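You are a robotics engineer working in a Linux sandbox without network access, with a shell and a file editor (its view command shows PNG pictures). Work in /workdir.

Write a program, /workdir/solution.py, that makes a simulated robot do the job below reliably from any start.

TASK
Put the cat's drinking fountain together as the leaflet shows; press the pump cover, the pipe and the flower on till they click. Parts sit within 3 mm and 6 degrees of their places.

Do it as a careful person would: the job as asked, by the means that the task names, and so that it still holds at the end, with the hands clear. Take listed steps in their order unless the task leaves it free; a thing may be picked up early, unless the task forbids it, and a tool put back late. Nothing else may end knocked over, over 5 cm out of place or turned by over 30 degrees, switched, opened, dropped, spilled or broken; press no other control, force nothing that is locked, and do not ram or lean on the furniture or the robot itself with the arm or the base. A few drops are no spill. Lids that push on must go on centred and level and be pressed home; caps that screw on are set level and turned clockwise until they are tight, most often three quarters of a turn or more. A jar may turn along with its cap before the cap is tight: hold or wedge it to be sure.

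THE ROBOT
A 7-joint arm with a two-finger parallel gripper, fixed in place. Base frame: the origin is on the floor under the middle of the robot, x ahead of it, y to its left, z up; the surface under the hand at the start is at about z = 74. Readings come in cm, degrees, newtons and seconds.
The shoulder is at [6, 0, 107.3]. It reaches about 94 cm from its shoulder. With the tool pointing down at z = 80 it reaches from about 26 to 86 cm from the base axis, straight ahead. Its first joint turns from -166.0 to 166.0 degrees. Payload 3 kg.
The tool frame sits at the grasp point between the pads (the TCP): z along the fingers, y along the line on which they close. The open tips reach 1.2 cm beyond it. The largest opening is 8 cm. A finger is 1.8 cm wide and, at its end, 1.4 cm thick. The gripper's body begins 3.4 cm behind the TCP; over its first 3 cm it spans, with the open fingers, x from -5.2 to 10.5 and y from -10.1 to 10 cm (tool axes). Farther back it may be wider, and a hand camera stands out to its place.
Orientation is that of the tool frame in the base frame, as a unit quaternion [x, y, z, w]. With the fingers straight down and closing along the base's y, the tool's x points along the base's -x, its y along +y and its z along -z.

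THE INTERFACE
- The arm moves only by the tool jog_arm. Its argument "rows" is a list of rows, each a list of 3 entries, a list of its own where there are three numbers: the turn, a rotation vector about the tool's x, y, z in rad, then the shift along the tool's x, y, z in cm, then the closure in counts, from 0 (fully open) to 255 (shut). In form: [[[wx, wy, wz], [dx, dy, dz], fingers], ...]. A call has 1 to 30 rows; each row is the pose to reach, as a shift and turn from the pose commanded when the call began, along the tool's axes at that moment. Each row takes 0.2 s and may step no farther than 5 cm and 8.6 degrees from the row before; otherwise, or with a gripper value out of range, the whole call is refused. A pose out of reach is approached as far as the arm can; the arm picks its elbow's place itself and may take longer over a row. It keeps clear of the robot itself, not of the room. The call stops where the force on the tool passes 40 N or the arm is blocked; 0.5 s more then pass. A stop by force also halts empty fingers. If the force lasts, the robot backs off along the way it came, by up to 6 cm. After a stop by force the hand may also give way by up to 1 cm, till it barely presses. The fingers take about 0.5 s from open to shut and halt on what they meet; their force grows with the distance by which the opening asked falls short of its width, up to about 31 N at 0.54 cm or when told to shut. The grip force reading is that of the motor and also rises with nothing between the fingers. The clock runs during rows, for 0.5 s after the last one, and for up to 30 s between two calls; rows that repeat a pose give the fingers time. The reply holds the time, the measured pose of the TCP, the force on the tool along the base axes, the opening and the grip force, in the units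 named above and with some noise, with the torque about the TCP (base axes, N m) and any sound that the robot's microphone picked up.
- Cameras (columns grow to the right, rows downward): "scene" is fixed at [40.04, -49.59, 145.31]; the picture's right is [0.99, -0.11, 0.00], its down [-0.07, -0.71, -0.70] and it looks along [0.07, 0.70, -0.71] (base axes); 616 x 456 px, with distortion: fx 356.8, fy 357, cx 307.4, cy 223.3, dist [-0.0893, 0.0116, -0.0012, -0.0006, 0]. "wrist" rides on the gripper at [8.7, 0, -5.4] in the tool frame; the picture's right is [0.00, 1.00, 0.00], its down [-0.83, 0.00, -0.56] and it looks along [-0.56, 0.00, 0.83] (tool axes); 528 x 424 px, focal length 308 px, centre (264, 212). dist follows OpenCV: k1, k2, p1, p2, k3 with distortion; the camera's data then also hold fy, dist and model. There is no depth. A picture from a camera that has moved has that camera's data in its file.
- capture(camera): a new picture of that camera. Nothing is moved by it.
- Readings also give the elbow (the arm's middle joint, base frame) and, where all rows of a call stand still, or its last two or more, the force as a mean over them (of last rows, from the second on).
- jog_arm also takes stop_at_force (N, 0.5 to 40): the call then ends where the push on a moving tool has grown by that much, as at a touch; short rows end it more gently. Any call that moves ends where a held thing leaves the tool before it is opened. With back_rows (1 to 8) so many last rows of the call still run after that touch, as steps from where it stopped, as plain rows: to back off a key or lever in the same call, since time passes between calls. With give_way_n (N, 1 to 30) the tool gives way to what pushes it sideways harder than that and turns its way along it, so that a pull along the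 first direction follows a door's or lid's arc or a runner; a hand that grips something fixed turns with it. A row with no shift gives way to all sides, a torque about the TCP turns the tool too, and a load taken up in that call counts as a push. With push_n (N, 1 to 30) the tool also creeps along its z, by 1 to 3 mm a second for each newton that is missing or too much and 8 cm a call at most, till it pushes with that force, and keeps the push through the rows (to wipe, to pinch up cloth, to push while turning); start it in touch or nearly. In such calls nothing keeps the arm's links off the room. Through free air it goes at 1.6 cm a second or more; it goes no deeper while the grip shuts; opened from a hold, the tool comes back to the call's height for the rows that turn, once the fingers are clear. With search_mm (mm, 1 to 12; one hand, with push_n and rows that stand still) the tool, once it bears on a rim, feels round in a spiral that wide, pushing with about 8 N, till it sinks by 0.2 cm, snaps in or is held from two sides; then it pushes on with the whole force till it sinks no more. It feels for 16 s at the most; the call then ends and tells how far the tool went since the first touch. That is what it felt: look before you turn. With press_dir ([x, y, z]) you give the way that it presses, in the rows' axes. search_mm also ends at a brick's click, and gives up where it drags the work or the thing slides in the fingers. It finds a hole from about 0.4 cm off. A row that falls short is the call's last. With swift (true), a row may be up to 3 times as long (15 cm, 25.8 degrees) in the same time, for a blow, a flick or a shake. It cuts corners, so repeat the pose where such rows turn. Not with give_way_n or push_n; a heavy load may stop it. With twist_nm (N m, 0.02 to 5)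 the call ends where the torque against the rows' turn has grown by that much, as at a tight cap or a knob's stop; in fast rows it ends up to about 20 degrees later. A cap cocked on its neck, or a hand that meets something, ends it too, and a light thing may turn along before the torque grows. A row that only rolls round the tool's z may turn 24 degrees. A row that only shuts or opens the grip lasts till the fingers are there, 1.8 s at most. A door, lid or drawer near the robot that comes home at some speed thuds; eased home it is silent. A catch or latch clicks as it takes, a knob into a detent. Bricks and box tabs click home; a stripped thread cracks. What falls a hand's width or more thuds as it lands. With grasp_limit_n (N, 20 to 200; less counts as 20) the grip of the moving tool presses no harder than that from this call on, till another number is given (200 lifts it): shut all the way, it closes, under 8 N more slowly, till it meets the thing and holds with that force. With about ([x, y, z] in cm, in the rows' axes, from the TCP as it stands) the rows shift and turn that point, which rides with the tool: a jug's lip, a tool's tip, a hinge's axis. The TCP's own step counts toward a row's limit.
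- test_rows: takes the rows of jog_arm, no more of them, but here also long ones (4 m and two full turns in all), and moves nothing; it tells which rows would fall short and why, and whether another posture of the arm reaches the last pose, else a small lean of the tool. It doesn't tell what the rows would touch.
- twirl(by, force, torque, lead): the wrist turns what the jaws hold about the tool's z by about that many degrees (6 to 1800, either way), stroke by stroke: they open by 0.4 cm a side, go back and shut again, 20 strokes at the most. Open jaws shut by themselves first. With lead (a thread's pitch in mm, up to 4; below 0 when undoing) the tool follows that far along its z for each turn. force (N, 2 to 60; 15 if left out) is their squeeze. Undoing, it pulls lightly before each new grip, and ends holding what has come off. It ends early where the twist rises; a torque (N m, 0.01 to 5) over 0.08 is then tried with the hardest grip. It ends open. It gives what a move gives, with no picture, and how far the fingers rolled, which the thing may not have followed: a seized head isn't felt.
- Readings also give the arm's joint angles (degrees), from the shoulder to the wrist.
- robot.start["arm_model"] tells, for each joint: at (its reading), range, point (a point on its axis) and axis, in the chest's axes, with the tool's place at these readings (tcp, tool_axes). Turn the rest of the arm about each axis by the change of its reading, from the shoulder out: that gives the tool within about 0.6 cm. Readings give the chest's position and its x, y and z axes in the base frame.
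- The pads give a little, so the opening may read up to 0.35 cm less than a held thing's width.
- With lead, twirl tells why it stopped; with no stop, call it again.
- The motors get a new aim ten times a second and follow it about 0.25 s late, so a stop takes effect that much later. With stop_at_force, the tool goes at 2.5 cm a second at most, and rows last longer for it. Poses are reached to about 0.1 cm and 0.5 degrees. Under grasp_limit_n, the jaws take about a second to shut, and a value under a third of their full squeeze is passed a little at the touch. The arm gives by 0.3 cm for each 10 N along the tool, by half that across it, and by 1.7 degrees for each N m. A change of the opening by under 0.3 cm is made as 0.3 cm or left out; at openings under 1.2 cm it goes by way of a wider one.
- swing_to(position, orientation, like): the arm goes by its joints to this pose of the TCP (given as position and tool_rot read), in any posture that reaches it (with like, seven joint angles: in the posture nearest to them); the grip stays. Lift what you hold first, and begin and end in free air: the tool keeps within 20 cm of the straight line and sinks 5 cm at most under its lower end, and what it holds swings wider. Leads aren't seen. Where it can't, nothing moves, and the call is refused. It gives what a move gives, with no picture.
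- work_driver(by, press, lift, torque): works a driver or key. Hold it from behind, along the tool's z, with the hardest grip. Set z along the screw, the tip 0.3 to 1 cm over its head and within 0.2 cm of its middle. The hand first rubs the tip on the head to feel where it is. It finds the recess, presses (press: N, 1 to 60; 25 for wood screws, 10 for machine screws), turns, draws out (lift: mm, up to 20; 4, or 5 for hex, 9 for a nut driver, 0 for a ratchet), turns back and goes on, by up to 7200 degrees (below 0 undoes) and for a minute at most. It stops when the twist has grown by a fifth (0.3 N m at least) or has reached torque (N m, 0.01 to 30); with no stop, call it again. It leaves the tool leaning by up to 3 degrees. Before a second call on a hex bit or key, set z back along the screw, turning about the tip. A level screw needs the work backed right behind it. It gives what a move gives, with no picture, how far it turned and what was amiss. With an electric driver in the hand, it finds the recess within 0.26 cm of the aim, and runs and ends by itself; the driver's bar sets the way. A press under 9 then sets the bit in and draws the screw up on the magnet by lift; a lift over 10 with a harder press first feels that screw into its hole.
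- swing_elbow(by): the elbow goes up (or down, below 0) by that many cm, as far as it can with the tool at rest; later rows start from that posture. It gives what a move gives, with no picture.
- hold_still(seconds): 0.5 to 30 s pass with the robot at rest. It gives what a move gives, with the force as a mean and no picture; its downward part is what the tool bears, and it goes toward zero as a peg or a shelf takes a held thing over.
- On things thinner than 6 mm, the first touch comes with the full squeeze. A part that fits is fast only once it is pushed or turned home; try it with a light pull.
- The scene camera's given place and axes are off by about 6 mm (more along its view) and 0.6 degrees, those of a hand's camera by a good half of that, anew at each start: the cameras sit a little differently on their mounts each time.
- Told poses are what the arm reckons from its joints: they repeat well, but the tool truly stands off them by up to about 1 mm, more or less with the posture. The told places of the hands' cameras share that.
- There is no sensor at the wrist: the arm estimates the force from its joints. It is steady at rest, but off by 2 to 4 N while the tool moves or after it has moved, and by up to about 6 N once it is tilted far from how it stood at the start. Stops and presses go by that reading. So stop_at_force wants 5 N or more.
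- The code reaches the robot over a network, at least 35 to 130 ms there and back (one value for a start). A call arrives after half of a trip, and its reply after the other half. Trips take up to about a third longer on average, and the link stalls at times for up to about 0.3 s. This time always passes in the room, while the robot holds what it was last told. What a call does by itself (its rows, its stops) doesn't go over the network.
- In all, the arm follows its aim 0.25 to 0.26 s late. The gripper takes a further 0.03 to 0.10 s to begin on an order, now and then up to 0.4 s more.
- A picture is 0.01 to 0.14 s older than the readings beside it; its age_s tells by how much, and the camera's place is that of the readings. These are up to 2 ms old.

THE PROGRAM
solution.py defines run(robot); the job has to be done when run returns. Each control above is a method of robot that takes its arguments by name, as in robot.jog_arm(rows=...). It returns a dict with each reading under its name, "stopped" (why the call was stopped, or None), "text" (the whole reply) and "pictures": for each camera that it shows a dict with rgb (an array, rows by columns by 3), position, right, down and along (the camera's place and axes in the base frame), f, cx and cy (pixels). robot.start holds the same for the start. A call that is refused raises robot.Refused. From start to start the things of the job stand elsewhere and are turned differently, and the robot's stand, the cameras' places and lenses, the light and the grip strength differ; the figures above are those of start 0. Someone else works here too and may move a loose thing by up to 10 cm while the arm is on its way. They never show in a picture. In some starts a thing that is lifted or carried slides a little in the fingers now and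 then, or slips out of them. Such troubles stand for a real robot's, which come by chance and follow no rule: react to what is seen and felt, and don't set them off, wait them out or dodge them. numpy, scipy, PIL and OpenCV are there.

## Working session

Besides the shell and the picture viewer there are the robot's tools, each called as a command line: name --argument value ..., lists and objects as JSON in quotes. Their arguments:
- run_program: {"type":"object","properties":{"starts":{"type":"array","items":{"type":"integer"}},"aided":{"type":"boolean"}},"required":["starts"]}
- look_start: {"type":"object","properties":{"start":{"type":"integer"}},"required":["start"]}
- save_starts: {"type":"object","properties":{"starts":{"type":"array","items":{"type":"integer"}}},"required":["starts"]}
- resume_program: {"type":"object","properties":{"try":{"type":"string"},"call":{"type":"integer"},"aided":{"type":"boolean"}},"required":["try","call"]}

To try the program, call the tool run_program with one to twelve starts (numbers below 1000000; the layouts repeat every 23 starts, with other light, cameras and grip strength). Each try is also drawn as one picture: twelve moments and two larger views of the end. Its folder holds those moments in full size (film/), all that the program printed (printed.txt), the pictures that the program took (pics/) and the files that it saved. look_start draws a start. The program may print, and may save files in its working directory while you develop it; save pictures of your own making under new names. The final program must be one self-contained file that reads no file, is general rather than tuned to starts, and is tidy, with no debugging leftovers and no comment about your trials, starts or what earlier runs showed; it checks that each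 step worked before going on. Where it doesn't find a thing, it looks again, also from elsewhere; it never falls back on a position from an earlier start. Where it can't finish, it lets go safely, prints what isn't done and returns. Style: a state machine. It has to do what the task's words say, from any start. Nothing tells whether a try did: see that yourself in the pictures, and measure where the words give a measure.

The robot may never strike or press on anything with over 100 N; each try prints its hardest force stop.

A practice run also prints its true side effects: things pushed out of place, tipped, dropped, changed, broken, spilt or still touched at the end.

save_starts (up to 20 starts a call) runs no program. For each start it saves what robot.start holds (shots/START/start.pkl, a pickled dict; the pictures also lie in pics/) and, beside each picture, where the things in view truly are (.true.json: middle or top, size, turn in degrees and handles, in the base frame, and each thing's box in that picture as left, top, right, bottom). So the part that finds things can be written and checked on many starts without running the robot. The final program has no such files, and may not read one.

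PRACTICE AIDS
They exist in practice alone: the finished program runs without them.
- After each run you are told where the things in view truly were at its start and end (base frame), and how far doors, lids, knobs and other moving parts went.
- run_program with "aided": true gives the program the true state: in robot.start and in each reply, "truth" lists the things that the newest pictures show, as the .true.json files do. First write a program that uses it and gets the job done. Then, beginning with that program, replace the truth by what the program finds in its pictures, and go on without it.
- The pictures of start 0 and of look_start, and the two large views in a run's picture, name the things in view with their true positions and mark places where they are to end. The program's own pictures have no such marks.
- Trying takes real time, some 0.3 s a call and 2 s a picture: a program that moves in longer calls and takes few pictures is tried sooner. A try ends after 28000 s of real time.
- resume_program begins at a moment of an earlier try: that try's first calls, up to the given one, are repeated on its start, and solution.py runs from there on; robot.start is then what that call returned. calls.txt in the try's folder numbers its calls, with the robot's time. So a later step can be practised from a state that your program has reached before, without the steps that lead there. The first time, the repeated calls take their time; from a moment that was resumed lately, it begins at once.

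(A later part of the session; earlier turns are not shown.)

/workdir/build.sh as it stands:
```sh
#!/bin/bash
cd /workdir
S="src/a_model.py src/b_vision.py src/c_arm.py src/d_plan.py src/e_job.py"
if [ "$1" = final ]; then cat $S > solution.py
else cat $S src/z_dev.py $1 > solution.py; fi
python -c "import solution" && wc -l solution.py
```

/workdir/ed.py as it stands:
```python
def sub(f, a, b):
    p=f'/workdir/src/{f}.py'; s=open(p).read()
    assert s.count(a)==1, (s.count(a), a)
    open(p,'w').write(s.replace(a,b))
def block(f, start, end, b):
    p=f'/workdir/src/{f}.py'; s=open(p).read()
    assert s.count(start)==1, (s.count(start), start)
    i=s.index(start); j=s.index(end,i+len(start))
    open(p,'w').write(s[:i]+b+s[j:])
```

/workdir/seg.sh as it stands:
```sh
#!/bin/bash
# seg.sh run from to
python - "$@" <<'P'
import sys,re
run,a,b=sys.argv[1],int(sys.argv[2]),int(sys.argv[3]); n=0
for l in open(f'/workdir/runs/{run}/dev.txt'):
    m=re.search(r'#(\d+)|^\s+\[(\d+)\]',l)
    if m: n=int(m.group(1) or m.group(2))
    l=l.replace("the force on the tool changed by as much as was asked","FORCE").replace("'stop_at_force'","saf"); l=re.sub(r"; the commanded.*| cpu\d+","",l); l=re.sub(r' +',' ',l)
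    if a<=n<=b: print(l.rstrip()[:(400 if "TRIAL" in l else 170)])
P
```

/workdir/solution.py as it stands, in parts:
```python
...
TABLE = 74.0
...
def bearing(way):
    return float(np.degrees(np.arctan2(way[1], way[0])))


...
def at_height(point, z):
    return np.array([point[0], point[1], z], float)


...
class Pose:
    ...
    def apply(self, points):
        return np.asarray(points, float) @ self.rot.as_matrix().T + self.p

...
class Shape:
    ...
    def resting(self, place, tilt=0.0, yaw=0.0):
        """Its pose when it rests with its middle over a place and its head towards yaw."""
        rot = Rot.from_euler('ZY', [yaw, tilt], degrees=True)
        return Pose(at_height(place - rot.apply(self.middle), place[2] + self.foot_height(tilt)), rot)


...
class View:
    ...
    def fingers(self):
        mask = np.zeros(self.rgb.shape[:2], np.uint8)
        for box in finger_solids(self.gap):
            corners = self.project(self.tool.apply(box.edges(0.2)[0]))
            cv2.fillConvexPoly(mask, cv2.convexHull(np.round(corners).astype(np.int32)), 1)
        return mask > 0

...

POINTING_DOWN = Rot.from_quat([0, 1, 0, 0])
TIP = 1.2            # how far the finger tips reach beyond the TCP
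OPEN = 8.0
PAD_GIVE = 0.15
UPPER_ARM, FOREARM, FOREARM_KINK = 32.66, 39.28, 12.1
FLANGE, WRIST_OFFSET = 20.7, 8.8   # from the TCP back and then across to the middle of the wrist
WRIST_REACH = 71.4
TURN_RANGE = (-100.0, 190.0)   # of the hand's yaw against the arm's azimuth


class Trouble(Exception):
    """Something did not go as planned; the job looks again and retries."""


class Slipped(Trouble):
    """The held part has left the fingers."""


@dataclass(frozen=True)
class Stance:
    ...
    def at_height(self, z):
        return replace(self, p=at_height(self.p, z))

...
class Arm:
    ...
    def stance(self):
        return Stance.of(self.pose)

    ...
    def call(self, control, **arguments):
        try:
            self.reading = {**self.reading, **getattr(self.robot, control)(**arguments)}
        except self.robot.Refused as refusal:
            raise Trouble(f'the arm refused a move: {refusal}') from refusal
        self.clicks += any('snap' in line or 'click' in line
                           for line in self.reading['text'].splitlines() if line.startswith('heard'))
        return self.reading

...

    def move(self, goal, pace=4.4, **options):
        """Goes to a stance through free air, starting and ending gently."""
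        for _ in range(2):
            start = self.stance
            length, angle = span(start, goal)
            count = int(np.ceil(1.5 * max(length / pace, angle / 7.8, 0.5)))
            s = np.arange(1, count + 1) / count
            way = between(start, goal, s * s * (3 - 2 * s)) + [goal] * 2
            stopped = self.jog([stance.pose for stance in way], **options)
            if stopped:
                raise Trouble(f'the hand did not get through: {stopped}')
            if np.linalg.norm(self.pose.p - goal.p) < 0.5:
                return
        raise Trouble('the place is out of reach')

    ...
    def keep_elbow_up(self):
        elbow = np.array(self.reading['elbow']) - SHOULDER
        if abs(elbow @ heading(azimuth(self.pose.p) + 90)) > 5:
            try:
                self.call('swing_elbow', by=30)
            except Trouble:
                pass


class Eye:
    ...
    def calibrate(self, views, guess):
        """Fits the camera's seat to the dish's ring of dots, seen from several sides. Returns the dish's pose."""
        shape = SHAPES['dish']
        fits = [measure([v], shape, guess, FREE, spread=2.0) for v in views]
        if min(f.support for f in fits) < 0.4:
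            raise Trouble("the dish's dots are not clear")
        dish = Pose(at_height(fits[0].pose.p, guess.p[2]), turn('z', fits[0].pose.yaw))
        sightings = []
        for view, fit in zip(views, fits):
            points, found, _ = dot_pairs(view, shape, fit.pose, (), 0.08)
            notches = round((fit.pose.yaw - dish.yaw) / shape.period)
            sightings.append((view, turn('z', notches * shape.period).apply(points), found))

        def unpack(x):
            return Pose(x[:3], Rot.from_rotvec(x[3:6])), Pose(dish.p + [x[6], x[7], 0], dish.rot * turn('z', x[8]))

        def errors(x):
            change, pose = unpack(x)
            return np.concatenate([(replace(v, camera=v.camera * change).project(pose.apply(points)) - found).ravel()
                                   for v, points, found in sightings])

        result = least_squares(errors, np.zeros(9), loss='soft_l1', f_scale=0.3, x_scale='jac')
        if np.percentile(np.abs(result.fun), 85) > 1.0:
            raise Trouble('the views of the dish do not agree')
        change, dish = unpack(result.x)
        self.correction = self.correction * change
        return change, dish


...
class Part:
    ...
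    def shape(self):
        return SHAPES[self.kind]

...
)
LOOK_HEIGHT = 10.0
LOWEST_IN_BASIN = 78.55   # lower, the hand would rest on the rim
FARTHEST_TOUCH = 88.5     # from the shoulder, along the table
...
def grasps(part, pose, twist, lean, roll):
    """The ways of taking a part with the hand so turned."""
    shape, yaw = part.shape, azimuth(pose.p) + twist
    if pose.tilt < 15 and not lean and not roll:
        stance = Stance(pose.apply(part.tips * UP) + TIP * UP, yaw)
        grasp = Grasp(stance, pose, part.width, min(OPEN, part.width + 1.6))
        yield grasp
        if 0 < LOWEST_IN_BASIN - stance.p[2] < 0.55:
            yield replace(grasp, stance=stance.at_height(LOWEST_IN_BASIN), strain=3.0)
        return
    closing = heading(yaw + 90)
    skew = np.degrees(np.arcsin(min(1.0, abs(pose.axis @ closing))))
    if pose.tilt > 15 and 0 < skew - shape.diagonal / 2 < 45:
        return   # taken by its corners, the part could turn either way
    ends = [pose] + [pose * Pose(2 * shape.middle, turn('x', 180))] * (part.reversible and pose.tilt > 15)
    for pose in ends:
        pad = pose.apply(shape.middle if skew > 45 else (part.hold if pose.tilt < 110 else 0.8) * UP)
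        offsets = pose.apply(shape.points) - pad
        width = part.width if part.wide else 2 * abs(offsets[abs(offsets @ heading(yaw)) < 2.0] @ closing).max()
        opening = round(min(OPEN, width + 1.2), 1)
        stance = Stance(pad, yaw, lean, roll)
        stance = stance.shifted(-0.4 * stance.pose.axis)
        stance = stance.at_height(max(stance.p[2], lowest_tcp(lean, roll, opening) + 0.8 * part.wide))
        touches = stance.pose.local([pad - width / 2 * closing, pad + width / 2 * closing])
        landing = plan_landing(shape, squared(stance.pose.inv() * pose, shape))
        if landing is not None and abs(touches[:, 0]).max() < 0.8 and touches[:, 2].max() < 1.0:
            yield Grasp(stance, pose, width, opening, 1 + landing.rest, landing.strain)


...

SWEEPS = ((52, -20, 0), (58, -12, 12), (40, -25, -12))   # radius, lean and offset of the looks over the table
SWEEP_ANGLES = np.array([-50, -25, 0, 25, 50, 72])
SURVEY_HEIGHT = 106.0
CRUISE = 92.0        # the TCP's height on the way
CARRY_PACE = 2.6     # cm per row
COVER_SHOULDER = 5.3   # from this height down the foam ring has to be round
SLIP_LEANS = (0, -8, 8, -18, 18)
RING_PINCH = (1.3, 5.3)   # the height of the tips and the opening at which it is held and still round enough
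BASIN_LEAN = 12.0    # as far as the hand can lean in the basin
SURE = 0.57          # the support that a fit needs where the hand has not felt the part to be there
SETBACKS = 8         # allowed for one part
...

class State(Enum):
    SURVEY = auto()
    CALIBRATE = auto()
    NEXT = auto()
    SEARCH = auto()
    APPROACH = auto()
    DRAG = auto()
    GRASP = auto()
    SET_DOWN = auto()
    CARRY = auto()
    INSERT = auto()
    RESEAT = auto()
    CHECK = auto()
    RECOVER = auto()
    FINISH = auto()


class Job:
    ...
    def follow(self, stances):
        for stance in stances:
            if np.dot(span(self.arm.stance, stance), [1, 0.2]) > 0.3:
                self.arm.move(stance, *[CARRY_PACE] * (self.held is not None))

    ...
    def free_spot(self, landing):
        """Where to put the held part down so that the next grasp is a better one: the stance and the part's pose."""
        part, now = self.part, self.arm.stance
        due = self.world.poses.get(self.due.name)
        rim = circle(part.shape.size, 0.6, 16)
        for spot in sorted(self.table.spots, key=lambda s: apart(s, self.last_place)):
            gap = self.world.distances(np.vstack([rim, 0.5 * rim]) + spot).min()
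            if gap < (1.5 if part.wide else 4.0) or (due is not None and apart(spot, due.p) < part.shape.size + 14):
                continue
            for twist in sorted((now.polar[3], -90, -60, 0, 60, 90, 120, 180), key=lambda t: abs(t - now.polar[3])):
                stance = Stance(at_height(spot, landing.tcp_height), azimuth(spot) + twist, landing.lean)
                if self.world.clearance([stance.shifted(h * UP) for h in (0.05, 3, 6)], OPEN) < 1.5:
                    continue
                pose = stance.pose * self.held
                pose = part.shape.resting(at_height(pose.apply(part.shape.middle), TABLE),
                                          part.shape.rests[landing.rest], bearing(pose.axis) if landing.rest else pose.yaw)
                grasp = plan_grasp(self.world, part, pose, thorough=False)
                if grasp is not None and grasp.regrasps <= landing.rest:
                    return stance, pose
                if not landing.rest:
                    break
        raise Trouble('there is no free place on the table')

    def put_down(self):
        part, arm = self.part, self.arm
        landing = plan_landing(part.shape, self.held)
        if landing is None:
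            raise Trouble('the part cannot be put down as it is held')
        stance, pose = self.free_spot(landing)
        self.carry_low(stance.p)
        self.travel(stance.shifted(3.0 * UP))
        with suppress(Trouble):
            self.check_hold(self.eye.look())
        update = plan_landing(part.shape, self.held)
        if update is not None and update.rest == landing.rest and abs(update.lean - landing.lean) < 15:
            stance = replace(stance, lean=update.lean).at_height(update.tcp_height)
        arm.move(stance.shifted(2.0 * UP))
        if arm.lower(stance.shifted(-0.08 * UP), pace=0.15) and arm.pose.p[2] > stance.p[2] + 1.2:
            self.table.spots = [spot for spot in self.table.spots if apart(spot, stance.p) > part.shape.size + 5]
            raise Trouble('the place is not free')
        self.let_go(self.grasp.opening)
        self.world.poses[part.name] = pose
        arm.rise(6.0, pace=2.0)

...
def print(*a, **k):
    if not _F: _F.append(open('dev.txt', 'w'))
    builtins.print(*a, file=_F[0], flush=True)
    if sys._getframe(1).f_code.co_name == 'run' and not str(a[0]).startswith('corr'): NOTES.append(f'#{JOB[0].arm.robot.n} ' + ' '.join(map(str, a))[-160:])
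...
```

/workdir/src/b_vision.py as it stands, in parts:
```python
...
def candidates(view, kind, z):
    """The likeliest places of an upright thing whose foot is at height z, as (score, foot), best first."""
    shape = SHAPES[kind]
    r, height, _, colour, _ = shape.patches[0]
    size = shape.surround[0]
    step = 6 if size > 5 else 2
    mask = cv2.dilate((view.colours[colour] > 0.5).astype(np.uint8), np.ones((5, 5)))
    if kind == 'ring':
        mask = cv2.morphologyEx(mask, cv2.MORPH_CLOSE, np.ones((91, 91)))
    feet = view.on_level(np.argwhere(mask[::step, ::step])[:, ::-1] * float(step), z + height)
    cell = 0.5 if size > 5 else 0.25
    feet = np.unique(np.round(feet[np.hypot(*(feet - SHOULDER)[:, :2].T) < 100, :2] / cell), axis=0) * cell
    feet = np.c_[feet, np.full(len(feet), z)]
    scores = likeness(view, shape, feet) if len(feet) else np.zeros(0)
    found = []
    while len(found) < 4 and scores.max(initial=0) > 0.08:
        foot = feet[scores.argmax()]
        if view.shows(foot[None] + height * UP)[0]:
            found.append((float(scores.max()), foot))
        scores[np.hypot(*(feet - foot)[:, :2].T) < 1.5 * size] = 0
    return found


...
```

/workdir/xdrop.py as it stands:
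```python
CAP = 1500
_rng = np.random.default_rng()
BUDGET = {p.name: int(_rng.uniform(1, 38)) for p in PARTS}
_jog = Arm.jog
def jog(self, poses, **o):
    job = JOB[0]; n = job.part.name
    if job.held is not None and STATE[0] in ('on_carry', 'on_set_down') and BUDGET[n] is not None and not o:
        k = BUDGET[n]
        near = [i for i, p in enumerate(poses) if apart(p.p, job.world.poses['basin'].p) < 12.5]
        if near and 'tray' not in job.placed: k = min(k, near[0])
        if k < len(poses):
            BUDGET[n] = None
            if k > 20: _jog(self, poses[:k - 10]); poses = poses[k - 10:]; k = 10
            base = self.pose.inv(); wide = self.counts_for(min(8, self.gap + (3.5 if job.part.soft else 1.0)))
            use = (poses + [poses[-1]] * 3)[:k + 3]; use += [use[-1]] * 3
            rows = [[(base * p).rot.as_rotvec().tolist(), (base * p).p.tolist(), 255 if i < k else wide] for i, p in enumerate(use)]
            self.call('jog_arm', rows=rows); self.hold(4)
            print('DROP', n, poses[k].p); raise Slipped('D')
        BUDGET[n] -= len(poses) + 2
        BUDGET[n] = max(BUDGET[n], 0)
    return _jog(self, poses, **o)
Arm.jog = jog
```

```bash
cd /workdir && python - <<'E'
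from ed import *
sub('c_arm',"""            try:
                self.call('swing_elbow', by=30)
            except Trouble:
                pass
""","""            with suppress(Trouble):
                self.call('swing_elbow', by=30)
""")
block('c_arm',"POINTING_DOWN = ","\n\n\nclass Trouble","""POINTING_DOWN = Rot.from_quat([0, 1, 0, 0])
TIP = 1.2                          # how far the finger tips reach beyond the TCP
OPEN = 8.0                         # the largest opening
PAD_GIVE = 0.15                    # how much less than a held thing's width the opening reads
UPPER_ARM, FOREARM = 32.66, 39.28
FOREARM_KINK = 12.1                # between the forearm's axis and the line from the elbow to the wrist
FLANGE, WRIST_OFFSET = 20.7, 8.8   # from the TCP back and then across to the middle of the wrist
WRIST_REACH = 71.4                 # from the shoulder
TURN_RANGE = (-100.0, 190.0)       # of the hand's yaw against the arm's azimuth
FREE_PACE, CARRY_PACE = 4.4, 2.6   # cm per row, with the hand empty and with a part in it""")
sub('c_arm',"def move(self, goal, pace=4.4, **options):","def move(self, goal, pace=FREE_PACE):")
sub('c_arm',"stopped = self.jog([stance.pose for stance in way], **options)","stopped = self.jog([stance.pose for stance in way])")
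sub('c_arm','''class Slipped(Trouble):
    """The held part has left the fingers."""


''','')
sub('c_arm',"raise Slipped(","raise Trouble(")
sub('c_arm','''seen from several sides. Returns the dish's pose."""''','''seen from several sides.

        Returns the change of the camera's pose, and the dish's pose.
        """''')
sub('c_arm',"        sightings = []\n","        pairs = []\n")
sub('c_arm',"sightings.append(","pairs.append(")
sub('c_arm',"found in sightings])","found in pairs])")
sub('e_job',"*[CARRY_PACE] * (self.held is not None))","FREE_PACE if self.held is None else CARRY_PACE)")
block('e_job',"SWEEPS = ","\n\n\nclass State","""SWEEPS = ((52, -20, 0), (58, -12, 12), (40, -25, -12))   # radius, lean and offset of the looks over the table
SWEEP_ANGLES = np.array([-50, -25, 0, 25, 50, 72])
SURVEY_HEIGHT = 106.0
CRUISE = 92.0                      # the TCP's height on the way
BASIN_LEAN = 12.0                  # as far as the hand can lean in the basin
SLIP_LEANS = (0, -8, 8, -18, 18)   # guesses at how far a part has pivoted between the fingers
COVER_SHOULDER = 5.3               # from this height down the foam ring has to be round
RING_PINCH = (1.3, 5.3)            # the height of the tips and the opening at which it is held and still round enough
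SURE = 0.57                        # the support that a fit needs where the hand has not felt the part to be there
SETBACKS, APPROACHES = 8, 16       # allowed for one part""")
sub('e_job',"""                pose = part.shape.resting(at_height(pose.apply(part.shape.middle), TABLE),
                                          part.shape.rests[landing.rest], bearing(pose.axis) if landing.rest else pose.yaw)
""","""                place = at_height(pose.apply(part.shape.middle), TABLE)
                yaw = bearing(pose.axis) if landing.rest else pose.yaw
                pose = part.shape.resting(place, part.shape.rests[landing.rest], yaw)
""")
sub('d_plan',"LOOK_HEIGHT = 10.0\n","LOOK_HEIGHT = 10.0        # over a grasp, from where the part is measured\n")
sub('d_plan',"return   # taken by its corners, the part could turn either way","return   # taken by its corners, the part could turn either way; a hollow one is not taken by its ends either")
E
sed -i "s/Slipped/Trouble/" xdrop.py; grep -n Slipped src/*.py
cat > unused.py <<'E'
import ast,re,collections
s=open('solution.py').read(); t=ast.parse(s)
names=collections.Counter(re.findall(r'[A-Za-z_]\w*',s))
defs=set()
for n in ast.walk(t):
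    if isinstance(n,(ast.FunctionDef,ast.ClassDef)): defs.add(n.name)
    if isinstance(n,ast.alias): defs.add(n.asname or n.name)
    if isinstance(n,ast.Name) and isinstance(n.ctx,ast.Store): defs.add(n.id)
    if isinstance(n,ast.Attribute) and isinstance(n.ctx,ast.Store): defs.add(n.attr)
print([d for d in defs if names[d]<2 and not d.startswith('on_')])
for f in ast.walk(t):
    if isinstance(f,ast.FunctionDef):
        st={n.id for n in ast.walk(f) if isinstance(n,ast.Name) and isinstance(n.ctx,ast.Store)}|{a.arg for a in f.args.args}
        ld={n.id for n in ast.walk(f) if isinstance(n,ast.Name) and isinstance(n.ctx,ast.Load)}
        if st-ld-{'_','self'}: print(f.name,st-ld-{'_','self'})
print([i+1 for i,l in enumerate(s.split('\n')) if len(l)>120 or l!=l.rstrip()], '\n\n\n\n' in s)
E
./build.sh final; python unused.py; ./build.sh
```

```text
2061 solution.py
['__mul__']
candidates {'r'}
[] False
2152 solution.py
```

```bash
cd /workdir && python - <<'E'
from ed import *
sub('b_vision',"r, height, _, colour, _ = shape.patches[0]","_, height, _, colour, _ = shape.patches[0]")
E
./build.sh
```

```text
2152 solution.py
```

run_program --starts '[69,70,71,72,73,74,75,76,77,78,79,80]' --aided true

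```text
start 69: the simulator could not run this start; take another

start 70: the simulator could not run this start; take another

start 71: the program ran to its end; ended at 614 s after 362 calls; force stops 0; side effects: none; picture: runs/046_start71/film.png
truly, at the start (base frame, cm): fountain basin middle [56.5, 20.3, 77.9], turned -58.0 degrees; fountain pump middle [59.0, 58.9, 75.6], turned -42.0 degrees; pump impeller middle [71.5, 35.4, 75.6], turned -23.0 degrees; foam ring middle [31.2, 55.1, 75.1], turned -145.0 degrees; filter tray middle [71.9, 5.0, 75.0], turned -167.0 degrees; carbon filter middle [56.8, -19.4, 74.7], turned 122.0 degrees; carbon filter middle [70.9, -16.6, 74.7], turned 107.0 degrees; drinking dish middle [43.7, 37.7, 75.4], turned -49.0 degrees; pump cover middle [88.5, 12.5, 75.5], turned -67.0 degrees; riser pipe middle [49.7, 62.9, 77.7], turned -53.0 degrees; flower spout middle [81.0, -17.8, 75.2], turned 172.0 degrees
truly, at the end (base frame, cm): fountain basin middle [56.5, 20.3, 77.9], turned -58.0 degrees; drinking dish middle [56.6, 20.4, 82.6], turned -68.0 degrees; flower spout middle [56.6, 20.4, 85.5], turned -153.0 degrees; leaflet middle [84.2, 40.7, 87.3], turned -61.0 degrees
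#137 ring: the part left the fingers | #182 ring: the part is not in its place | #362 The fountain is assembled.

start 72: the program ran to its end; ended at 1003 s after 576 calls; force stops 0; side effects: none; picture: runs/046_start72/film.png
truly, at the start (base frame, cm): fountain basin middle [54.6, -25.1, 77.9], turned -102.0 degrees; fountain pump middle [45.5, 15.6, 75.6], turned 117.0 degrees; pump impeller middle [81.8, -0.5, 75.6], turned -18.0 degrees; foam ring middle [81.1, 8.2, 75.1], turned -37.0 degrees; filter tray middle [49.4, -44.4, 75.0], turned -8.0 degrees; carbon filter middle [34.3, -48.7, 74.7], turned 110.0 degrees; carbon filter middle [73.4, -53.0, 74.7], turned -140.0 degrees; drinking dish middle [45.0, 0.6, 75.4], turned -91.0 degrees; pump cover middle [31.4, -31.2, 75.5], turned 89.0 degrees; riser pipe middle [71.5, 5.9, 77.7], turned -95.0 degrees; flower spout middle [55.8, -60.7, 75.2], turned -134.0 degrees
truly, at the end (base frame, cm): fountain basin middle [54.6, -25.1, 77.9], turned -102.0 degrees; drinking dish middle [54.6, -25.1, 82.6], turned -118.0 degrees; flower spout middle [54.5, -25.1, 85.5], turned -111.0 degrees; leaflet middle [82.0, -26.7, 87.3], turned -109.0 degrees; drying stand middle [68.0, 6.2, 75.1], turned 175.0 degrees
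#60 impeller: the part is no longer between the fingers | #98 impeller: the part left the fingers | #159 impeller: the part left the fingers | #299 ring: the part is not in its place | #316 ring: the part is not in its place | #352 pipe: the part met something on the way down | #361 pipe: the place is not free | #576 The fountain is assembled.

start 73: the program ran to its end; ended at 554 s after 357 calls; force stops 0; side effects: none; picture: runs/046_start73/film.png
truly, at the start (base frame, cm): fountain basin middle [61.6, 15.9, 77.9], turned -59.0 degrees; fountain pump middle [70.2, 53.7, 75.6], turned -15.0 degrees; pump impeller middle [54.5, 43.6, 75.6], turned -109.0 degrees; foam ring middle [29.4, 43.0, 75.1], turned -37.0 degrees; filter tray middle [72.2, -2.2, 75.0], turned 11.0 degrees; carbon filter middle [66.1, -23.6, 74.7], turned 27.0 degrees; carbon filter middle [80.3, -15.3, 74.7], turned -86.0 degrees; drinking dish middle [44.7, 30.9, 75.4], turned -69.0 degrees; pump cover middle [74.5, 22.9, 75.5], turned 34.0 degrees; riser pipe middle [49.0, 52.7, 77.7], turned -57.0 degrees; flower spout middle [87.3, 2.0, 75.2], turned -160.0 degrees; drying stand middle [46.1, 50.8, 75.1], turned -147.0 degrees
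truly, at the end (base frame, cm): fountain basin middle [61.6, 15.9, 77.9], turned -59.0 degrees; drinking dish middle [61.5, 15.8, 82.6], turned -92.0 degrees; flower spout middle [61.6, 15.9, 85.5], turned -145.0 degrees; leaflet middle [91.4, 29.0, 87.3], turned -65.0 degrees
#357 The fountain is assembled.

start 74: the program ran to its end; ended at 562 s after 340 calls; force stops 0; side effects: none; picture: runs/046_start74/film.png
truly, at the start (base frame, cm): fountain basin middle [58.3, -19.2, 77.9], turned -100.0 degrees; fountain pump middle [55.8, 23.1, 75.6], turned 155.0 degrees; pump impeller middle [45.3, 13.5, 75.6], turned 16.0 degrees; foam ring middle [76.1, -8.7, 75.1], turned -171.0 degrees; filter tray middle [51.0, -44.4, 75.0], turned -171.0 degrees; carbon filter middle [67.2, -60.9, 74.7], turned -53.0 degrees; carbon filter middle [49.6, -65.0, 74.7], turned 45.0 degrees; drinking dish middle [62.6, 3.4, 75.4], turned -104.0 degrees; pump cover middle [68.3, -46.0, 75.5], turned 153.0 degrees; riser pipe middle [82.5, 15.7, 77.7], turned -130.0 degrees; flower spout middle [67.1, -39.1, 75.2], turned 178.0 degrees
truly, at the end (base frame, cm): fountain basin middle [58.3, -19.2, 77.9], turned -100.0 degrees; drinking dish middle [58.4, -19.2, 82.6], turned -128.0 degrees; flower spout middle [58.4, -19.2, 85.5], turned -169.0 degrees; leaflet middle [91.5, -21.2, 87.3], turned -92.0 degrees
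#340 The fountain is assembled.

start 75: the program ran to its end; ended at 639 s after 386 calls; force stops 0; side effects: none; picture: runs/046_start75/film.png
truly, at the start (base frame, cm): fountain basin middle [55.5, 26.5, 77.9], turned 36.0 degrees; fountain pump middle [58.2, 52.7, 75.6], turned -94.0 degrees; pump impeller middle [39.2, 33.0, 75.6], turned 78.0 degrees; foam ring middle [32.7, 57.8, 75.1], turned 20.0 degrees; filter tray middle [63.7, 5.0, 75.0], turned 175.0 degrees; carbon filter middle [66.0, -15.7, 74.7], turned -31.0 degrees; carbon filter middle [80.3, -9.2, 74.7], turned 35.0 degrees; drinking dish middle [45.9, 45.4, 75.4], turned -58.0 degrees; pump cover middle [62.3, 43.9, 75.5], turned 2.0 degrees; riser pipe middle [52.9, 67.3, 77.7], turned -78.0 degrees; flower spout middle [78.1, 24.8, 75.2], turned -81.0 degrees
truly, at the end (base frame, cm): fountain basin middle [55.5, 26.5, 77.9], turned 36.0 degrees; drinking dish middle [55.6, 26.6, 82.6], turned -83.0 degrees; flower spout middle [55.6, 26.5, 85.5], turned -72.0 degrees; leaflet middle [84.0, 46.5, 87.3], turned -58.0 degrees
#63 impeller: the part is no longer between the fingers | #386 The fountain is assembled.

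start 76: the program ran to its end; ended at 584 s after 359 calls; force stops 0; side effects: none; picture: runs/046_start76/film.png
truly, at the start (base frame, cm): fountain basin middle [59.2, -6.2, 77.9], turned -93.0 degrees; fountain pump middle [85.3, 27.4, 75.6], turned -166.0 degrees; pump impeller middle [76.0, 18.2, 75.6], turned 99.0 degrees; foam ring middle [73.6, 35.8, 75.1], turned -83.0 degrees; filter tray middle [58.0, -26.0, 75.0], turned 2.0 degrees; carbon filter middle [75.7, -33.8, 74.7], turned 150.0 degrees; carbon filter middle [51.0, -54.3, 74.7], turned 27.0 degrees; drinking dish middle [52.9, 13.8, 75.4], turned 89.0 degrees; pump cover middle [74.4, -8.6, 75.5], turned -45.0 degrees; riser pipe middle [60.5, 33.0, 77.7], turned -128.0 degrees; flower spout middle [44.0, -39.5, 75.2], turned 75.0 degrees
truly, at the end (base frame, cm): fountain basin middle [59.2, -6.2, 77.9], turned -93.0 degrees; drinking dish middle [59.1, -6.2, 82.6], turned 66.0 degrees; flower spout middle [59.2, -6.2, 85.5], turned 114.0 degrees; leaflet middle [92.9, -2.2, 87.3], turned -104.0 degrees
#268 filter 2: the part is no longer between the fingers | #359 The fountain is assembled.

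start 77: the program ran to its end; ended at 663 s after 397 calls; force stops 0; side effects: none; picture: runs/046_start77/film.png
truly, at the start (base frame, cm): fountain basin middle [57.1, 14.1, 77.9], turned -84.0 degrees; fountain pump middle [68.8, 59.6, 75.6], turned 60.0 degrees; pump impeller middle [66.6, 48.5, 75.6], turned -128.0 degrees; foam ring middle [50.7, 61.3, 75.1], turned -53.0 degrees; filter tray middle [52.5, -7.5, 75.0], turned 12.0 degrees; carbon filter middle [67.0, -10.9, 74.7], turned -82.0 degrees; carbon filter middle [77.9, -8.8, 74.7], turned 58.0 degrees; drinking dish middle [52.9, 35.5, 75.4], turned -77.0 degrees; pump cover middle [76.3, -25.9, 75.5], turned 91.0 degrees; riser pipe middle [58.7, 52.9, 77.7], turned -76.0 degrees; flower spout middle [55.7, -22.3, 75.2], turned -82.0 degrees; leaflet middle [78.5, 23.2, 87.3], turned -79.0 degrees
truly, at the end (base frame, cm): fountain basin middle [57.1, 14.1, 77.9], turned -84.0 degrees; drinking dish middle [57.1, 14.1, 82.6], turned -99.0 degrees; flower spout middle [57.1, 14.2, 85.5], turned -42.0 degrees; leaflet middle [78.5, 23.2, 87.3], turned -79.0 degrees
#59 pump: the part left the fingers | #397 The fountain is assembled.

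start 78: the program ran to its end; ended at 578 s after 347 calls; force stops 0; side effects: none; picture: runs/046_start78/film.png
truly, at the start (base frame, cm): fountain basin middle [57.3, 6.0, 77.9], turned -74.0 degrees; fountain pump middle [70.0, 46.7, 75.6], turned -76.0 degrees; pump impeller middle [35.4, 17.8, 75.6], turned 7.0 degrees; foam ring middle [69.1, 27.9, 75.1], turned 97.0 degrees; filter tray middle [52.7, -15.6, 75.0], turned 18.0 degrees; carbon filter middle [70.5, -33.8, 74.7], turned -89.0 degrees; carbon filter middle [79.4, -30.9, 74.7], turned -92.0 degrees; drinking dish middle [50.9, 28.0, 75.4], turned -80.0 degrees; pump cover middle [70.8, -9.0, 75.5], turned -40.0 degrees; riser pipe middle [61.7, 45.0, 77.7], turned -103.0 degrees; flower spout middle [59.2, -30.3, 75.2], turned 62.0 degrees; drying stand middle [58.3, 45.8, 75.1], turned 167.0 degrees
truly, at the end (base frame, cm): fountain basin middle [57.3, 6.0, 77.9], turned -74.0 degrees; drinking dish middle [57.3, 6.1, 82.6], turned -105.0 degrees; flower spout middle [57.3, 6.1, 85.5], turned 98.0 degrees; leaflet middle [89.8, 13.8, 87.3], turned -78.0 degrees
#141 ring: the part is not in its place | #347 The fountain is assembled.

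start 79: the program ran to its end; ended at 679 s after 399 calls; force stops 0; side effects: none; picture: runs/046_start79/film.png
truly, at the start (base frame, cm): fountain basin middle [51.5, 22.1, 77.9], turned -141.0 degrees; fountain pump middle [27.4, 48.3, 75.6], turned 16.0 degrees; pump impeller middle [62.7, 64.3, 75.6], turned -13.0 degrees; foam ring middle [50.8, 54.0, 75.1], turned 53.0 degrees; filter tray middle [60.2, -0.4, 75.0], turned -58.0 degrees; carbon filter middle [92.6, -6.5, 74.7], turned -74.0 degrees; carbon filter middle [74.1, -9.8, 74.7], turned 78.0 degrees; drinking dish middle [39.9, 39.8, 75.4], turned -148.0 degrees; pump cover middle [66.8, 26.2, 75.5], turned -162.0 degrees; riser pipe middle [51.4, 66.6, 77.7], turned -66.0 degrees; flower spout middle [76.9, 6.4, 75.2], turned 70.0 degrees
truly, at the end (base frame, cm): fountain basin middle [51.5, 22.2, 77.9], turned -141.0 degrees; drinking dish middle [51.5, 22.1, 82.6], turned 172.0 degrees; flower spout middle [51.4, 22.2, 85.5], turned 92.0 degrees; leaflet middle [85.5, 40.6, 87.3], turned -56.0 degrees
#165 ring: the part is not in its place | #399 The fountain is assembled.

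start 80: the program ran to its end; ended at 559 s after 356 calls; force stops 0; side effects: none; picture: runs/046_start80/film.png
truly, at the start (base frame, cm): fountain basin middle [57.0, -19.0, 77.9], turned -100.0 degrees; fountain pump middle [81.1, 9.9, 75.6], turned -136.0 degrees; pump impeller middle [37.7, -9.4, 75.6], turned 166.0 degrees; foam ring middle [45.1, 7.8, 75.1], turned 56.0 degrees; filter tray middle [48.3, -42.8, 75.0], turned -18.0 degrees; carbon filter middle [50.9, -67.9, 74.7], turned -1.0 degrees; carbon filter middle [51.4, -59.3, 74.7], turned -122.0 degrees; drinking dish middle [64.2, 1.9, 75.4], turned -104.0 degrees; pump cover middle [70.2, -26.3, 75.5], turned 16.0 degrees; riser pipe middle [71.5, 18.6, 77.7], turned -77.0 degrees; flower spout middle [65.8, -42.8, 75.2], turned -72.0 degrees
truly, at the end (base frame, cm): fountain basin middle [57.0, -19.0, 77.9], turned -100.0 degrees; drinking dish middle [57.0, -19.1, 82.6], turned -126.0 degrees; flower spout middle [57.0, -19.1, 85.5], turned -56.0 degrees; leaflet middle [84.9, -28.7, 87.3], turned -98.0 degrees
#356 The fountain is assembled.
```

```bash
cd /workdir; ls runs | tail -14; ./seg.sh 046_start72 280 440 | grep -v "basin_shift" | head -130
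```

```text
045_start51
045_start55
046_start69
046_start70
046_start71
046_start72
046_start73
046_start74
046_start75
046_start76
046_start77
046_start78
046_start79
046_start80
 #281 t468 {saf: 6.0} [54.64, -25.1, 81.07] F[0.5, -0.5, 2.5] gap 2.7 22.4 []
 [286] slide_on ring sup 0.46 d [ 0.69 -0.35 -0. ] tilt 2.7 tool [-0.71 0.03 1.75] err [ 0.11 0.05 -0. ] ttilt 15
 [291] slide_on ring sup 0.38 d [ 0.71 -0.27 0.03] tilt 2.8 tool [-1.65 -0.03 1.42] err [ 0.05 -0.01 -0.08] ttilt 4
on_check ring #297 t488
 [299] at_home ring sup 0.34 d [ 0.18 -0.09 0.38] tilt 0.0 tool [ 3.25 0.04 12.25] err [-1.06 0.43 -2.62] ttilt 51
ring: the part is not in its place
on_recover ring #299 t490
on_approach ring #300 t491
on_search ring #300 t491
 [302] at_home ring sup 0.35 d [ 0.5 -0.37 -0.43] tilt 0.0 tool [ 2.99 -0.09 13.06] err [-0.74 0.13 -3.43] ttilt 51
on_approach ring #302 t493
on_reseat ring #302 t493
 [304] on_reseat ring sup 0.60 d [ 0.01 0.05 -0. ] tilt 50.3 tool [-0.11 0.01 5.12] err [-0.01 0.03 0.05] ttilt 51
 #305 t506 {saf: 8.0} [55.96, -25.71, 80.87] F[-0.1, 0.4, 1.6] gap 7.18 0.1 []
 #312 t518 {saf: 6.0} [54.25, -24.89, 80.81] F[1.6, -0.1, 0.2] gap 5.4 2.6 ["stopped in row 15: FORCE
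on_check ring #314 t522
 [316] at_home ring sup 0.42 d [0.15 0.02 0.34] tilt 0.0 tool [ 3.43 0.17 12.26] err [ 0.02 0.05 -2.46] ttilt 11
ring: the part is not in its place
on_recover ring #316 t524
on_approach ring #317 t526
on_search ring #317 t526
 [319] at_home ring sup 0.32 d [0.31 0.09 0.45] tilt 0.0 tool [ 3.24 0.23 12.21] err [ 0.17 0.1 -2.35] ttilt 11
on_approach ring #319 t528
on_reseat ring #319 t528
 [321] on_reseat ring sup 0.92 d [-0. 0.03 0.05] tilt 10.1 tool [-0.82 0.08 5.4 ] err [-0.02 0.04 0.05] ttilt 11
 #322 t543 {saf: 8.0} [54.75, -25.09, 80.72] F[0.0, -0.4, 1.8] gap 7.14 0.1 []
 #325 t548 {} [54.75, -25.09, 81.63] F[0.7, -1.7, -0.4] gap 5.28 0.7 ['stopped in row 5: the held thing left the tool
 #330 t558 {saf: 6.0} [54.35, -25.08, 80.57] F[0.8, -0.3, 1.9] gap 5.28 0.5 []
on_check ring #332 t562
 [334] at_home ring sup 0.82 d [-0.04 -0.09 0.04] tilt 0.0 tool [ 3.46 -0.09 12.62] err [0.04 0.03 0.04] ttilt 0
on_next ring #334 t563
on_approach pipe #334 t563
 [338] on_find pipe sup 0.93 d [-0.04 -0.05 0. ] tilt 0.0 tool [ 0.07 0.05 15.43] err [-0.02 0.08 -0.02] ttilt 0
on_grasp pipe #338 t570 grasp [65.75 5.22 80. 0.04 0. 0. ] n0
 #340 t576 {saf: 8.0} [71.53, 6.03, 79.95] F[0.8, -1.7, 1.1] gap 3.23 0.0 []
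 [342] on_grasp pipe sup 0.88 d [-0.04 -0.03 0.01] tilt 0.0 tool [ 0.02 -0.01 5.45] err [-0.06 0.05 -0.01] ttilt 0
 [345] fit_in_hand pipe sup 0.62 d [-0.08 -0.04 -0.08] tilt 2.0 tool [ 0.1 -0.03 5.54] err [-0.01 0.05 1.78] ttilt 1
on_carry pipe #345 t581
 [350] fit_in_hand pipe sup 0.56 d [-0.15 0.03 -0.23] tilt 1.1 tool [ 0.11 -0.04 5.73] err [-0.17 0.17 1.56] ttilt 1
on_insert pipe #350 t591
 #352 t595 {saf: 8.0} [54.9, -25.31, 87.71] F[0.0, -2.1, -0.2] gap 1.41 23.6 ["stopped in row 7: FORCE
pipe: the part met something on the way down
on_recover pipe #352 t595
on_set_down pipe #354 t599
 [359] fit_in_hand pipe sup 0.59 d [-0.24 -0.05 -0.36] tilt 1.6 tool [0.35 0.01 6.09] err [-0.18 -0.03 1.2 ] ttilt 5
 #361 t616 {saf: 6.0} [72.07, 16.03, 81.29] F[0.2, -1.2, 1.7] gap 1.41 24.1 ["stopped in row 11: FORCE
pipe: the place is not free
on_recover pipe #361 t616
on_set_down pipe #363 t619
 [368] fit_in_hand pipe sup 0.57 d [-0.16 0.03 -0.33] tilt 3.7 tool [0.51 0.02 6.42] err [-0.08 0.06 0.81] ttilt 4
 #370 t633 {saf: 6.0} [72.04, -4.05, 81.27] F[0.8, 0.6, 1.2] gap 1.41 24.2 ["stopped in row 13: FORCE
on_approach pipe #375 t641
 [378] on_find pipe sup 0.95 d [ 0.45 0.02 -0. ] tilt 0.0 tool [-0.38 0.08 15.26] err [ 0.04 0.03 -0.02] ttilt 0
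on_grasp pipe #378 t646 grasp [66.26 -3.43 79.4 -0.04 0. 0. ] n0
 #380 t651 {saf: 8.0} [72.18, -3.87, 79.4] F[0.7, -1.0, 2.8] gap 3.15 0.1 []
 [384] on_grasp pipe sup 0.83 d [-0.03 -0.01 -0. ] tilt 0.0 tool [-0.02 -0.06 5.42] err [ 0.02 0.02 -0.02] ttilt 0
 [387] fit_in_hand pipe sup 0.94 d [ 0.01 -0.03 0.11] tilt 0.4 tool [-0.04 -0.03 5.31] err [-0.05 0.02 0.04] ttilt 0
on_carry pipe #387 t659
 [392] fit_in_hand pipe sup 0.82 d [ 0. -0.01 -0.01] tilt 0.2 tool [-0.04 -0.01 5.32] err [ 0.01 0.04 -0.03] ttilt 0
on_insert pipe #392 t669
 #394 t673 {saf: 8.0} [54.59, -25.06, 86.56] F[1.0, -0.2, 2.2] gap 1.48 24.2 []
 [395] fit_in_hand pipe sup 0.88 d [-0.01 0. 0.02] tilt 0.6 tool [-0.04 -0. 5.3 ] err [ 0.01 0.02 -0.05] ttilt 0
 #399 t681 {saf: 6.0} [54.53, -25.09, 84.74] F[-0.1, -0.6, 2.4] gap 1.48 24.1 ["stopped in row 11: FORCE
 #400 t684 {'push_n': 20} [54.61, -25.18, 84.69] F[-0.5, -0.1, 19.2] gap 1.48 24.0 []
 #401 t686 {'push_n': 26} [54.73, -25.22, 84.59] F[-2.6, 2.1, 25.7] gap 1.48 24.0 ['heard: snap']
on_check pipe #405 t692
 [407] at_home pipe sup 0.96 d [-0.08 -0.01 -0. ] tilt 0.0 tool [ 3.59 -0.01 11.14] err [-0.01 0.01 -0.02] ttilt 0
on_next pipe #407 t694
on_approach tray #407 t694
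 [409] on_find tray sup 0.97 d [-0.11 0.01 -0. ] tilt 0.0 tool [-0.12 -0.1 12.39] err [-0.01 0.03 -0. ] ttilt 0
on_grasp tray #409 t697 grasp [ 62.06 -45.64 76.5 -9.94 0. 0. ] n0
 #411 t702 {saf: 8.0} [49.4, -44.42, 76.51] F[1.1, -1.5, 1.9] gap 4.41 0.0 []
 [414] on_grasp tray sup 0.93 d [-0.01 -0.01 -0.01] tilt 0.0 tool [0. 0. 2.48] err [-0.02 0.02 -0.01] ttilt 0
 [417] fit_in_hand tray sup 0.93 d [0.01 0. 0. ] tilt 0.1 tool [-0. 0.01 2.47] err [ 0.05 0.02 -0.04] ttilt 0
on_carry tray #417 t709
 [420] fit_in_hand tray sup 0.93 d [0.01 0.01 0. ] tilt 0.2 tool [-0. 0.01 2.47] err [-0.02 0.02 0.01] ttilt 0
on_insert tray #420 t716
 #422 t719 {saf: 8.0} [54.45, -25.14, 88.71] F[0.8, -0.1, -1.7] gap 2.58 23.5 []
 [423] fit_in_hand tray sup 0.93 d [0.01 0.01 0. ] tilt 0.0 tool [-0. 0.01 2.47] err [-0.04 -0.03 -0.06] ttilt 0
 #427 t731 {saf: 6.0} [54.47, -25.09, 82.57] F[0.2, -0.2, -0.1] gap 2.58 24.4 []
 #428 t732 {saf: 6.0} [54.53, -25.12, 82.11] F[0.6, -1.3, 3.1] gap 2.58 23.5 ["stopped in row 6: FORCE
on_check tray #430 t736
 [432] at_home tray sup 0.94 d [ 0.07 -0.06 -0.05] tilt 0.1 tool [ 3.48 -0.01 10.92] err [ 0.05 -0.03 -0.05] ttilt 0
on_next tray #434 t741
on_approach filter 1 #434 t741
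 #439 t762 {'by': 30} [74.22, -53.43, 87.33] F[0.7, -2.4, 0.0] gap 8.02 0.1 ['out of reach, approached as far as the arm can: row 1']
 [440] on_find filter sup 0.84 d [-0.27 -0.07 0. ] tilt 0.0 tool [ 5.9 6.39 10.14] err [ 0.01 -0.06 0.05] ttilt 0
on_drag filter 1 #440 t762
```

```bash
cd /workdir && ./seg.sh 046_start72 434 500 | grep -v "basin_shift" | head -50; grep -h "fit_in_hand" runs/046_start*/dev.txt runs/043*/dev.txt | awk '{k=$3; s[k]=s[k]" "$5} END{for(k in s) print k, s[k]}'; ls runs/046_start69 runs/046_start70
```

```text
on_next tray #434 t741
on_approach filter 1 #434 t741
 #439 t762 {'by': 30} [74.22, -53.43, 87.33] F[0.7, -2.4, 0.0] gap 8.02 0.1 ['out of reach, approached as far as the arm can: row 1']
 [440] on_find filter sup 0.84 d [-0.27 -0.07 0. ] tilt 0.0 tool [ 5.9 6.39 10.14] err [ 0.01 -0.06 0.05] ttilt 0
on_drag filter 1 #440 t762
 #443 t769 {saf: 5.0} [74.03, -53.43, 77.42] F[0.6, -1.6, 2.6] gap 0.0 15.0 ["stopped in row 11: FORCE
 #444 t774 {'push_n': 6, 'press_dir': [0.42399682447315357, 0.4234369079007228, 0.8005797136226702]} [69.32, -49.77, 77.43] F[3.5, -1.7, 4.4] gap 0.0 14.8 []
on_approach filter 1 #445 t776
 #447 t781 {'by': 30} [68.56, -49.42, 85.65] F[0.1, -0.1, -0.4] gap 7.94 0.1 ['out of reach, approached as far as the arm can: row 1']
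 [448] on_find filter sup 0.86 d [0.01 0.05 0. ] tilt 0.0 tool [ 4.82 0.06 10.62] err [-0. -0.01 0.05] ttilt 0
on_grasp filter 1 #448 t781 grasp [ 79.69 -38.29 75.68 65.07 25. 0. ] n1
 #450 t786 {saf: 8.0} [68.56, -49.42, 75.67] F[0.9, -2.3, 3.1] gap 5.55 0.1 []
 [453] on_grasp filter sup 0.81 d [-0.05 -0. -0.01] tilt 0.0 tool [0.62 0.02 1.58] err [-0.05 -0.01 0.04] ttilt 0
 [456] fit_in_hand filter sup 0.85 d [-0.03 0. 0.07] tilt 1.7 tool [0.62 0.02 1.51] err [-0.04 -0.09 0.07] ttilt 0
on_set_down filter 1 #456 t793
 #459 t798 {'by': 30} [64.0, -50.09, 78.73] F[0.3, -0.2, -0.2] gap 4.26 23.9 ['out of reach, approached as far as the arm can: row 1']
 [460] fit_in_hand filter sup 0.78 d [0.03 0.03 0.06] tilt 1.6 tool [0.61 0.02 1.51] err [-0.05 -0.04 0.05] ttilt 0
 #462 t804 {saf: 6.0} [63.97, -50.05, 75.67] F[1.6, -0.7, 4.2] gap 4.26 24.4 []
on_approach filter 1 #464 t807
 [466] on_find filter sup 0.90 d [-0.01 -0.01 0. ] tilt 0.0 tool [-0.03 0.03 12.08] err [-0. 0.04 0.05] ttilt 0
on_grasp filter 1 #466 t810 grasp [ 76.62 -40.7 76.05 50.01 0. 0. ] n0
 #468 t815 {saf: 8.0} [64.12, -49.94, 76.08] F[0.0, 0.0, 0.8] gap 6.0 0.0 []
 [470] on_grasp filter sup 0.88 d [-0.05 -0.03 0.05] tilt 0.0 tool [ 0.07 -0.03 2.03] err [-0.06 0.01 0.1 ] ttilt 0
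 [473] fit_in_hand filter sup 0.92 d [ 0.03 0.01 -0. ] tilt 0.7 tool [0.04 0.01 2.03] err [-0.04 -0.04 0.07] ttilt 0
on_carry filter 1 #473 t820
 [478] fit_in_hand filter sup 0.85 d [ 0.05 0.02 -0.02] tilt 1.0 tool [0. 0.01 2.06] err [-0.04 -0.03 -0.03] ttilt 0
on_insert filter 1 #478 t830
 #480 t834 {saf: 8.0} [58.89, -23.59, 84.45] F[0.9, 1.4, 0.2] gap 4.26 24.0 []
 [481] fit_in_hand filter sup 0.83 d [-0.01 0. 0.02] tilt 0.7 tool [0.02 0.01 2.05] err [-0.04 -0. -0.02] ttilt 0
 #485 t842 {saf: 6.0} [58.96, -23.57, 82.36] F[-1.1, 0.1, 2.5] gap 4.26 23.6 ["stopped in row 13: FORCE
 #486 t844 {saf: 9.0} [58.98, -23.54, 82.05] F[1.0, -1.1, 7.9] gap 4.26 24.1 []
on_check filter 1 #490 t850
 [492] at_home filter sup 0.77 d [0.01 0.06 0. ] tilt 0.0 tool [ 3.52 4.61 10.45] err [ 0.01 0.03 -0.05] ttilt 0
on_next filter 1 #492 t854
on_approach filter 2 #492 t854
 [495] on_find filter sup 0.95 d [-0.05 -0.01 0. ] tilt 0.0 tool [ 0. 0. 12.07] err [0.03 0.04 0.05] ttilt 0
on_grasp filter 2 #495 t860 grasp [ 56.3 -59.8 76.05 0.05 0. 0. ] n0
 #497 t865 {saf: 8.0} [34.34, -48.65, 76.03] F[1.7, -2.5, 2.3] gap 5.97 0.0 []
 [498] on_grasp filter sup 0.92 d [-0.04 0.03 0.02] tilt 0.0 tool [0.03 0.01 2.01] err [-0.01 0.07 0.07] ttilt 0
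flower  0.90 0.81 0.86 0.87 0.83 0.86 0.79 0.77 0.88 0.82 0.86 0.82 0.76 0.76 0.78 0.84 0.87 0.88 0.81 0.84 0.86 0.83 0.83 0.90 0.84 0.86 0.85 0.85 0.82 0.80 0.78 0.82 0.81 0.76 0.75 0.81 0.77 0.76 0.86 0.85 0.82 0.83 0.77 0.78 0.88 0.82 0.78 0.87 0.80 0.80
dish  0.94 1.00 1.00 1.00 1.00 1.00 1.00 1.00 1.00 1.00 1.00 1.00 1.00 1.00 1.00 1.00 1.00 1.00 1.00 1.00 1.00 1.00 1.00 1.00 1.00 1.00 1.00 1.00 1.00 1.00 1.00 1.00 1.00 1.00 1.00 1.00 1.00 1.00 1.00 1.00 1.00 1.00 1.00 1.00 1.00 1.00 1.00 1.00 1.00 1.00 1.00
pipe  0.81 0.85 0.84 0.90 0.94 0.92 0.96 0.70 0.97 0.86 0.90 0.91 0.62 0.56 0.59 0.57 0.94 0.82 0.88 0.88 0.90 0.87 0.88 0.89 0.88 0.88 0.86 0.91 0.94 0.90 0.93 0.87 0.91 0.84 0.90 0.89 0.87 0.93 0.90 0.90 0.90 0.89 0.88 0.88 0.85 0.88 0.89 0.82 0.88 0.91 0.87 0.90 0.96 0.85 0.92 0.91 0.88 0.92 0.89 0.84 0.81 0.80 0.86 0.86 0.89 0.88 0.87 0.89
pump  0.81 0.80 0.78 0.75 0.80 0.67 0.70 0.77 0.79 0.81 0.84 0.83 0.83 0.82 0.83 0.83 0.76 0.73 0.84 0.77 0.80 0.77 0.77 0.80 0.81 0.81 0.82 0.78 0.80 0.85 0.79 0.81 0.48 0.64 0.80 0.73 0.79 0.83 0.82 0.82 0.75 0.82 0.83 0.82 0.80 0.83 0.81 0.81 0.82 0.77 0.82 0.80 0.77 0.81 0.74 0.74 0.80 0.74 0.79 0.58 0.65 0.85 0.81 0.84 0.80 0.77 0.81 0.81 0.77 0.80 0.78 0.76 0.72
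ring  0.76 0.72 0.67 0.78 0.78 0.73 0.81 0.81 0.77 0.80 0.75 0.73 0.71 0.75 0.76 0.74 0.78 0.75 0.74 0.82 0.78 0.77 0.82 0.80 0.78 0.80 0.80 0.74 0.76 0.74 0.72 0.80 0.76 0.72 0.76 0.70 0.71 0.75 0.70 0.71 0.77 0.77 0.75 0.77 0.76 0.76 0.74 0.75 0.73 0.77 0.77 0.76 0.79 0.71 0.69
filter  0.93 0.80 0.78 0.92 0.89 0.87 0.94 0.86 0.83 0.89 0.93 0.96 0.85 0.78 0.92 0.85 0.83 0.90 0.84 0.83 0.93 0.87 0.81 0.89 0.89 0.91 0.72 0.72 0.92 0.84 0.83 0.91 0.85 0.91 0.94 0.84 0.83 0.91 0.92 0.92 0.94 0.87 0.81 0.94 0.85 0.89 0.89 0.82 0.73 0.86 0.80 0.85 0.90 0.85 0.78 0.62 0.62 0.86 0.80 0.88 0.88 0.76 0.74 0.88 0.86 0.92 0.87 0.87 0.86 0.86 0.96 0.83 0.83 0.95 0.89 0.91 0.88 0.88 0.78 0.78 0.78 0.89 0.83 0.88 0.86 0.82 0.89 0.86 0.84 0.87 0.86 0.83 0.85 0.89 0.87 0.88 0.90 0.81 0.80 0.87 0.78 0.94 0.89 0.90 0.90 0.85 0.84 0.89 0.88 0.93 0.86 0.89 0.86 0.82 0.78 0.61 0.62 0.90 0.86 0.86
cover  0.81 0.88 0.87 0.84 0.78 0.88 0.76 0.71 0.79 0.86 0.91 0.86 0.82 0.95 0.84 0.87 0.82 0.83 0.89 0.84 0.81 0.92 0.77 0.89 0.92 0.75 0.83 0.86 0.70 0.75 0.87 0.80 0.84 0.89 0.88 0.86 0.84 0.82 0.87 0.84 0.76 0.85 0.75 0.83 0.85 0.76 0.71 0.91 0.83 0.85 0.90 0.79 0.90 0.91 0.70 0.77 0.85
impeller  0.71 0.74 0.71 0.75 0.73 0.72 0.75 0.69 0.73 0.69 0.75 0.72 0.58 0.80 0.53 0.46 0.80 0.87 0.79 0.80 0.75 0.72 0.67 0.74 0.79 0.82 0.76 0.69 0.74 0.73 0.74 0.74 0.33 0.78 0.82 0.81 0.75 0.78 0.76 0.76 0.79 0.73 0.68 0.68 0.68 0.71 0.73 0.68 0.66 0.72 0.65 0.70 0.74 0.72 0.73 0.76 0.75 0.76 0.69 0.66 0.67 0.71 0.75 0.74 0.70 0.68 0.73 0.65 0.77 0.76 0.74 0.75 0.68 0.65 0.68
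tray  0.94 0.94 0.94 0.93 0.93 0.93 0.93 0.93 0.93 0.93 0.93 0.93 0.89 0.89 0.89 0.93 0.90 0.90 0.92 0.92 0.92 0.97 0.97 0.97 0.92 0.92 0.92 0.93 0.93 0.93 0.90 0.90 0.90 0.93 0.93 0.93 0.93 0.93 0.93 0.93 0.93 0.93 0.89 0.89 0.89 0.93 0.93 0.93 0.93 0.90 0.90
runs/046_start69:
dev.txt
pics
printed.txt
solution.py

runs/046_start70:
dev.txt
pics
printed.txt
solution.py
```

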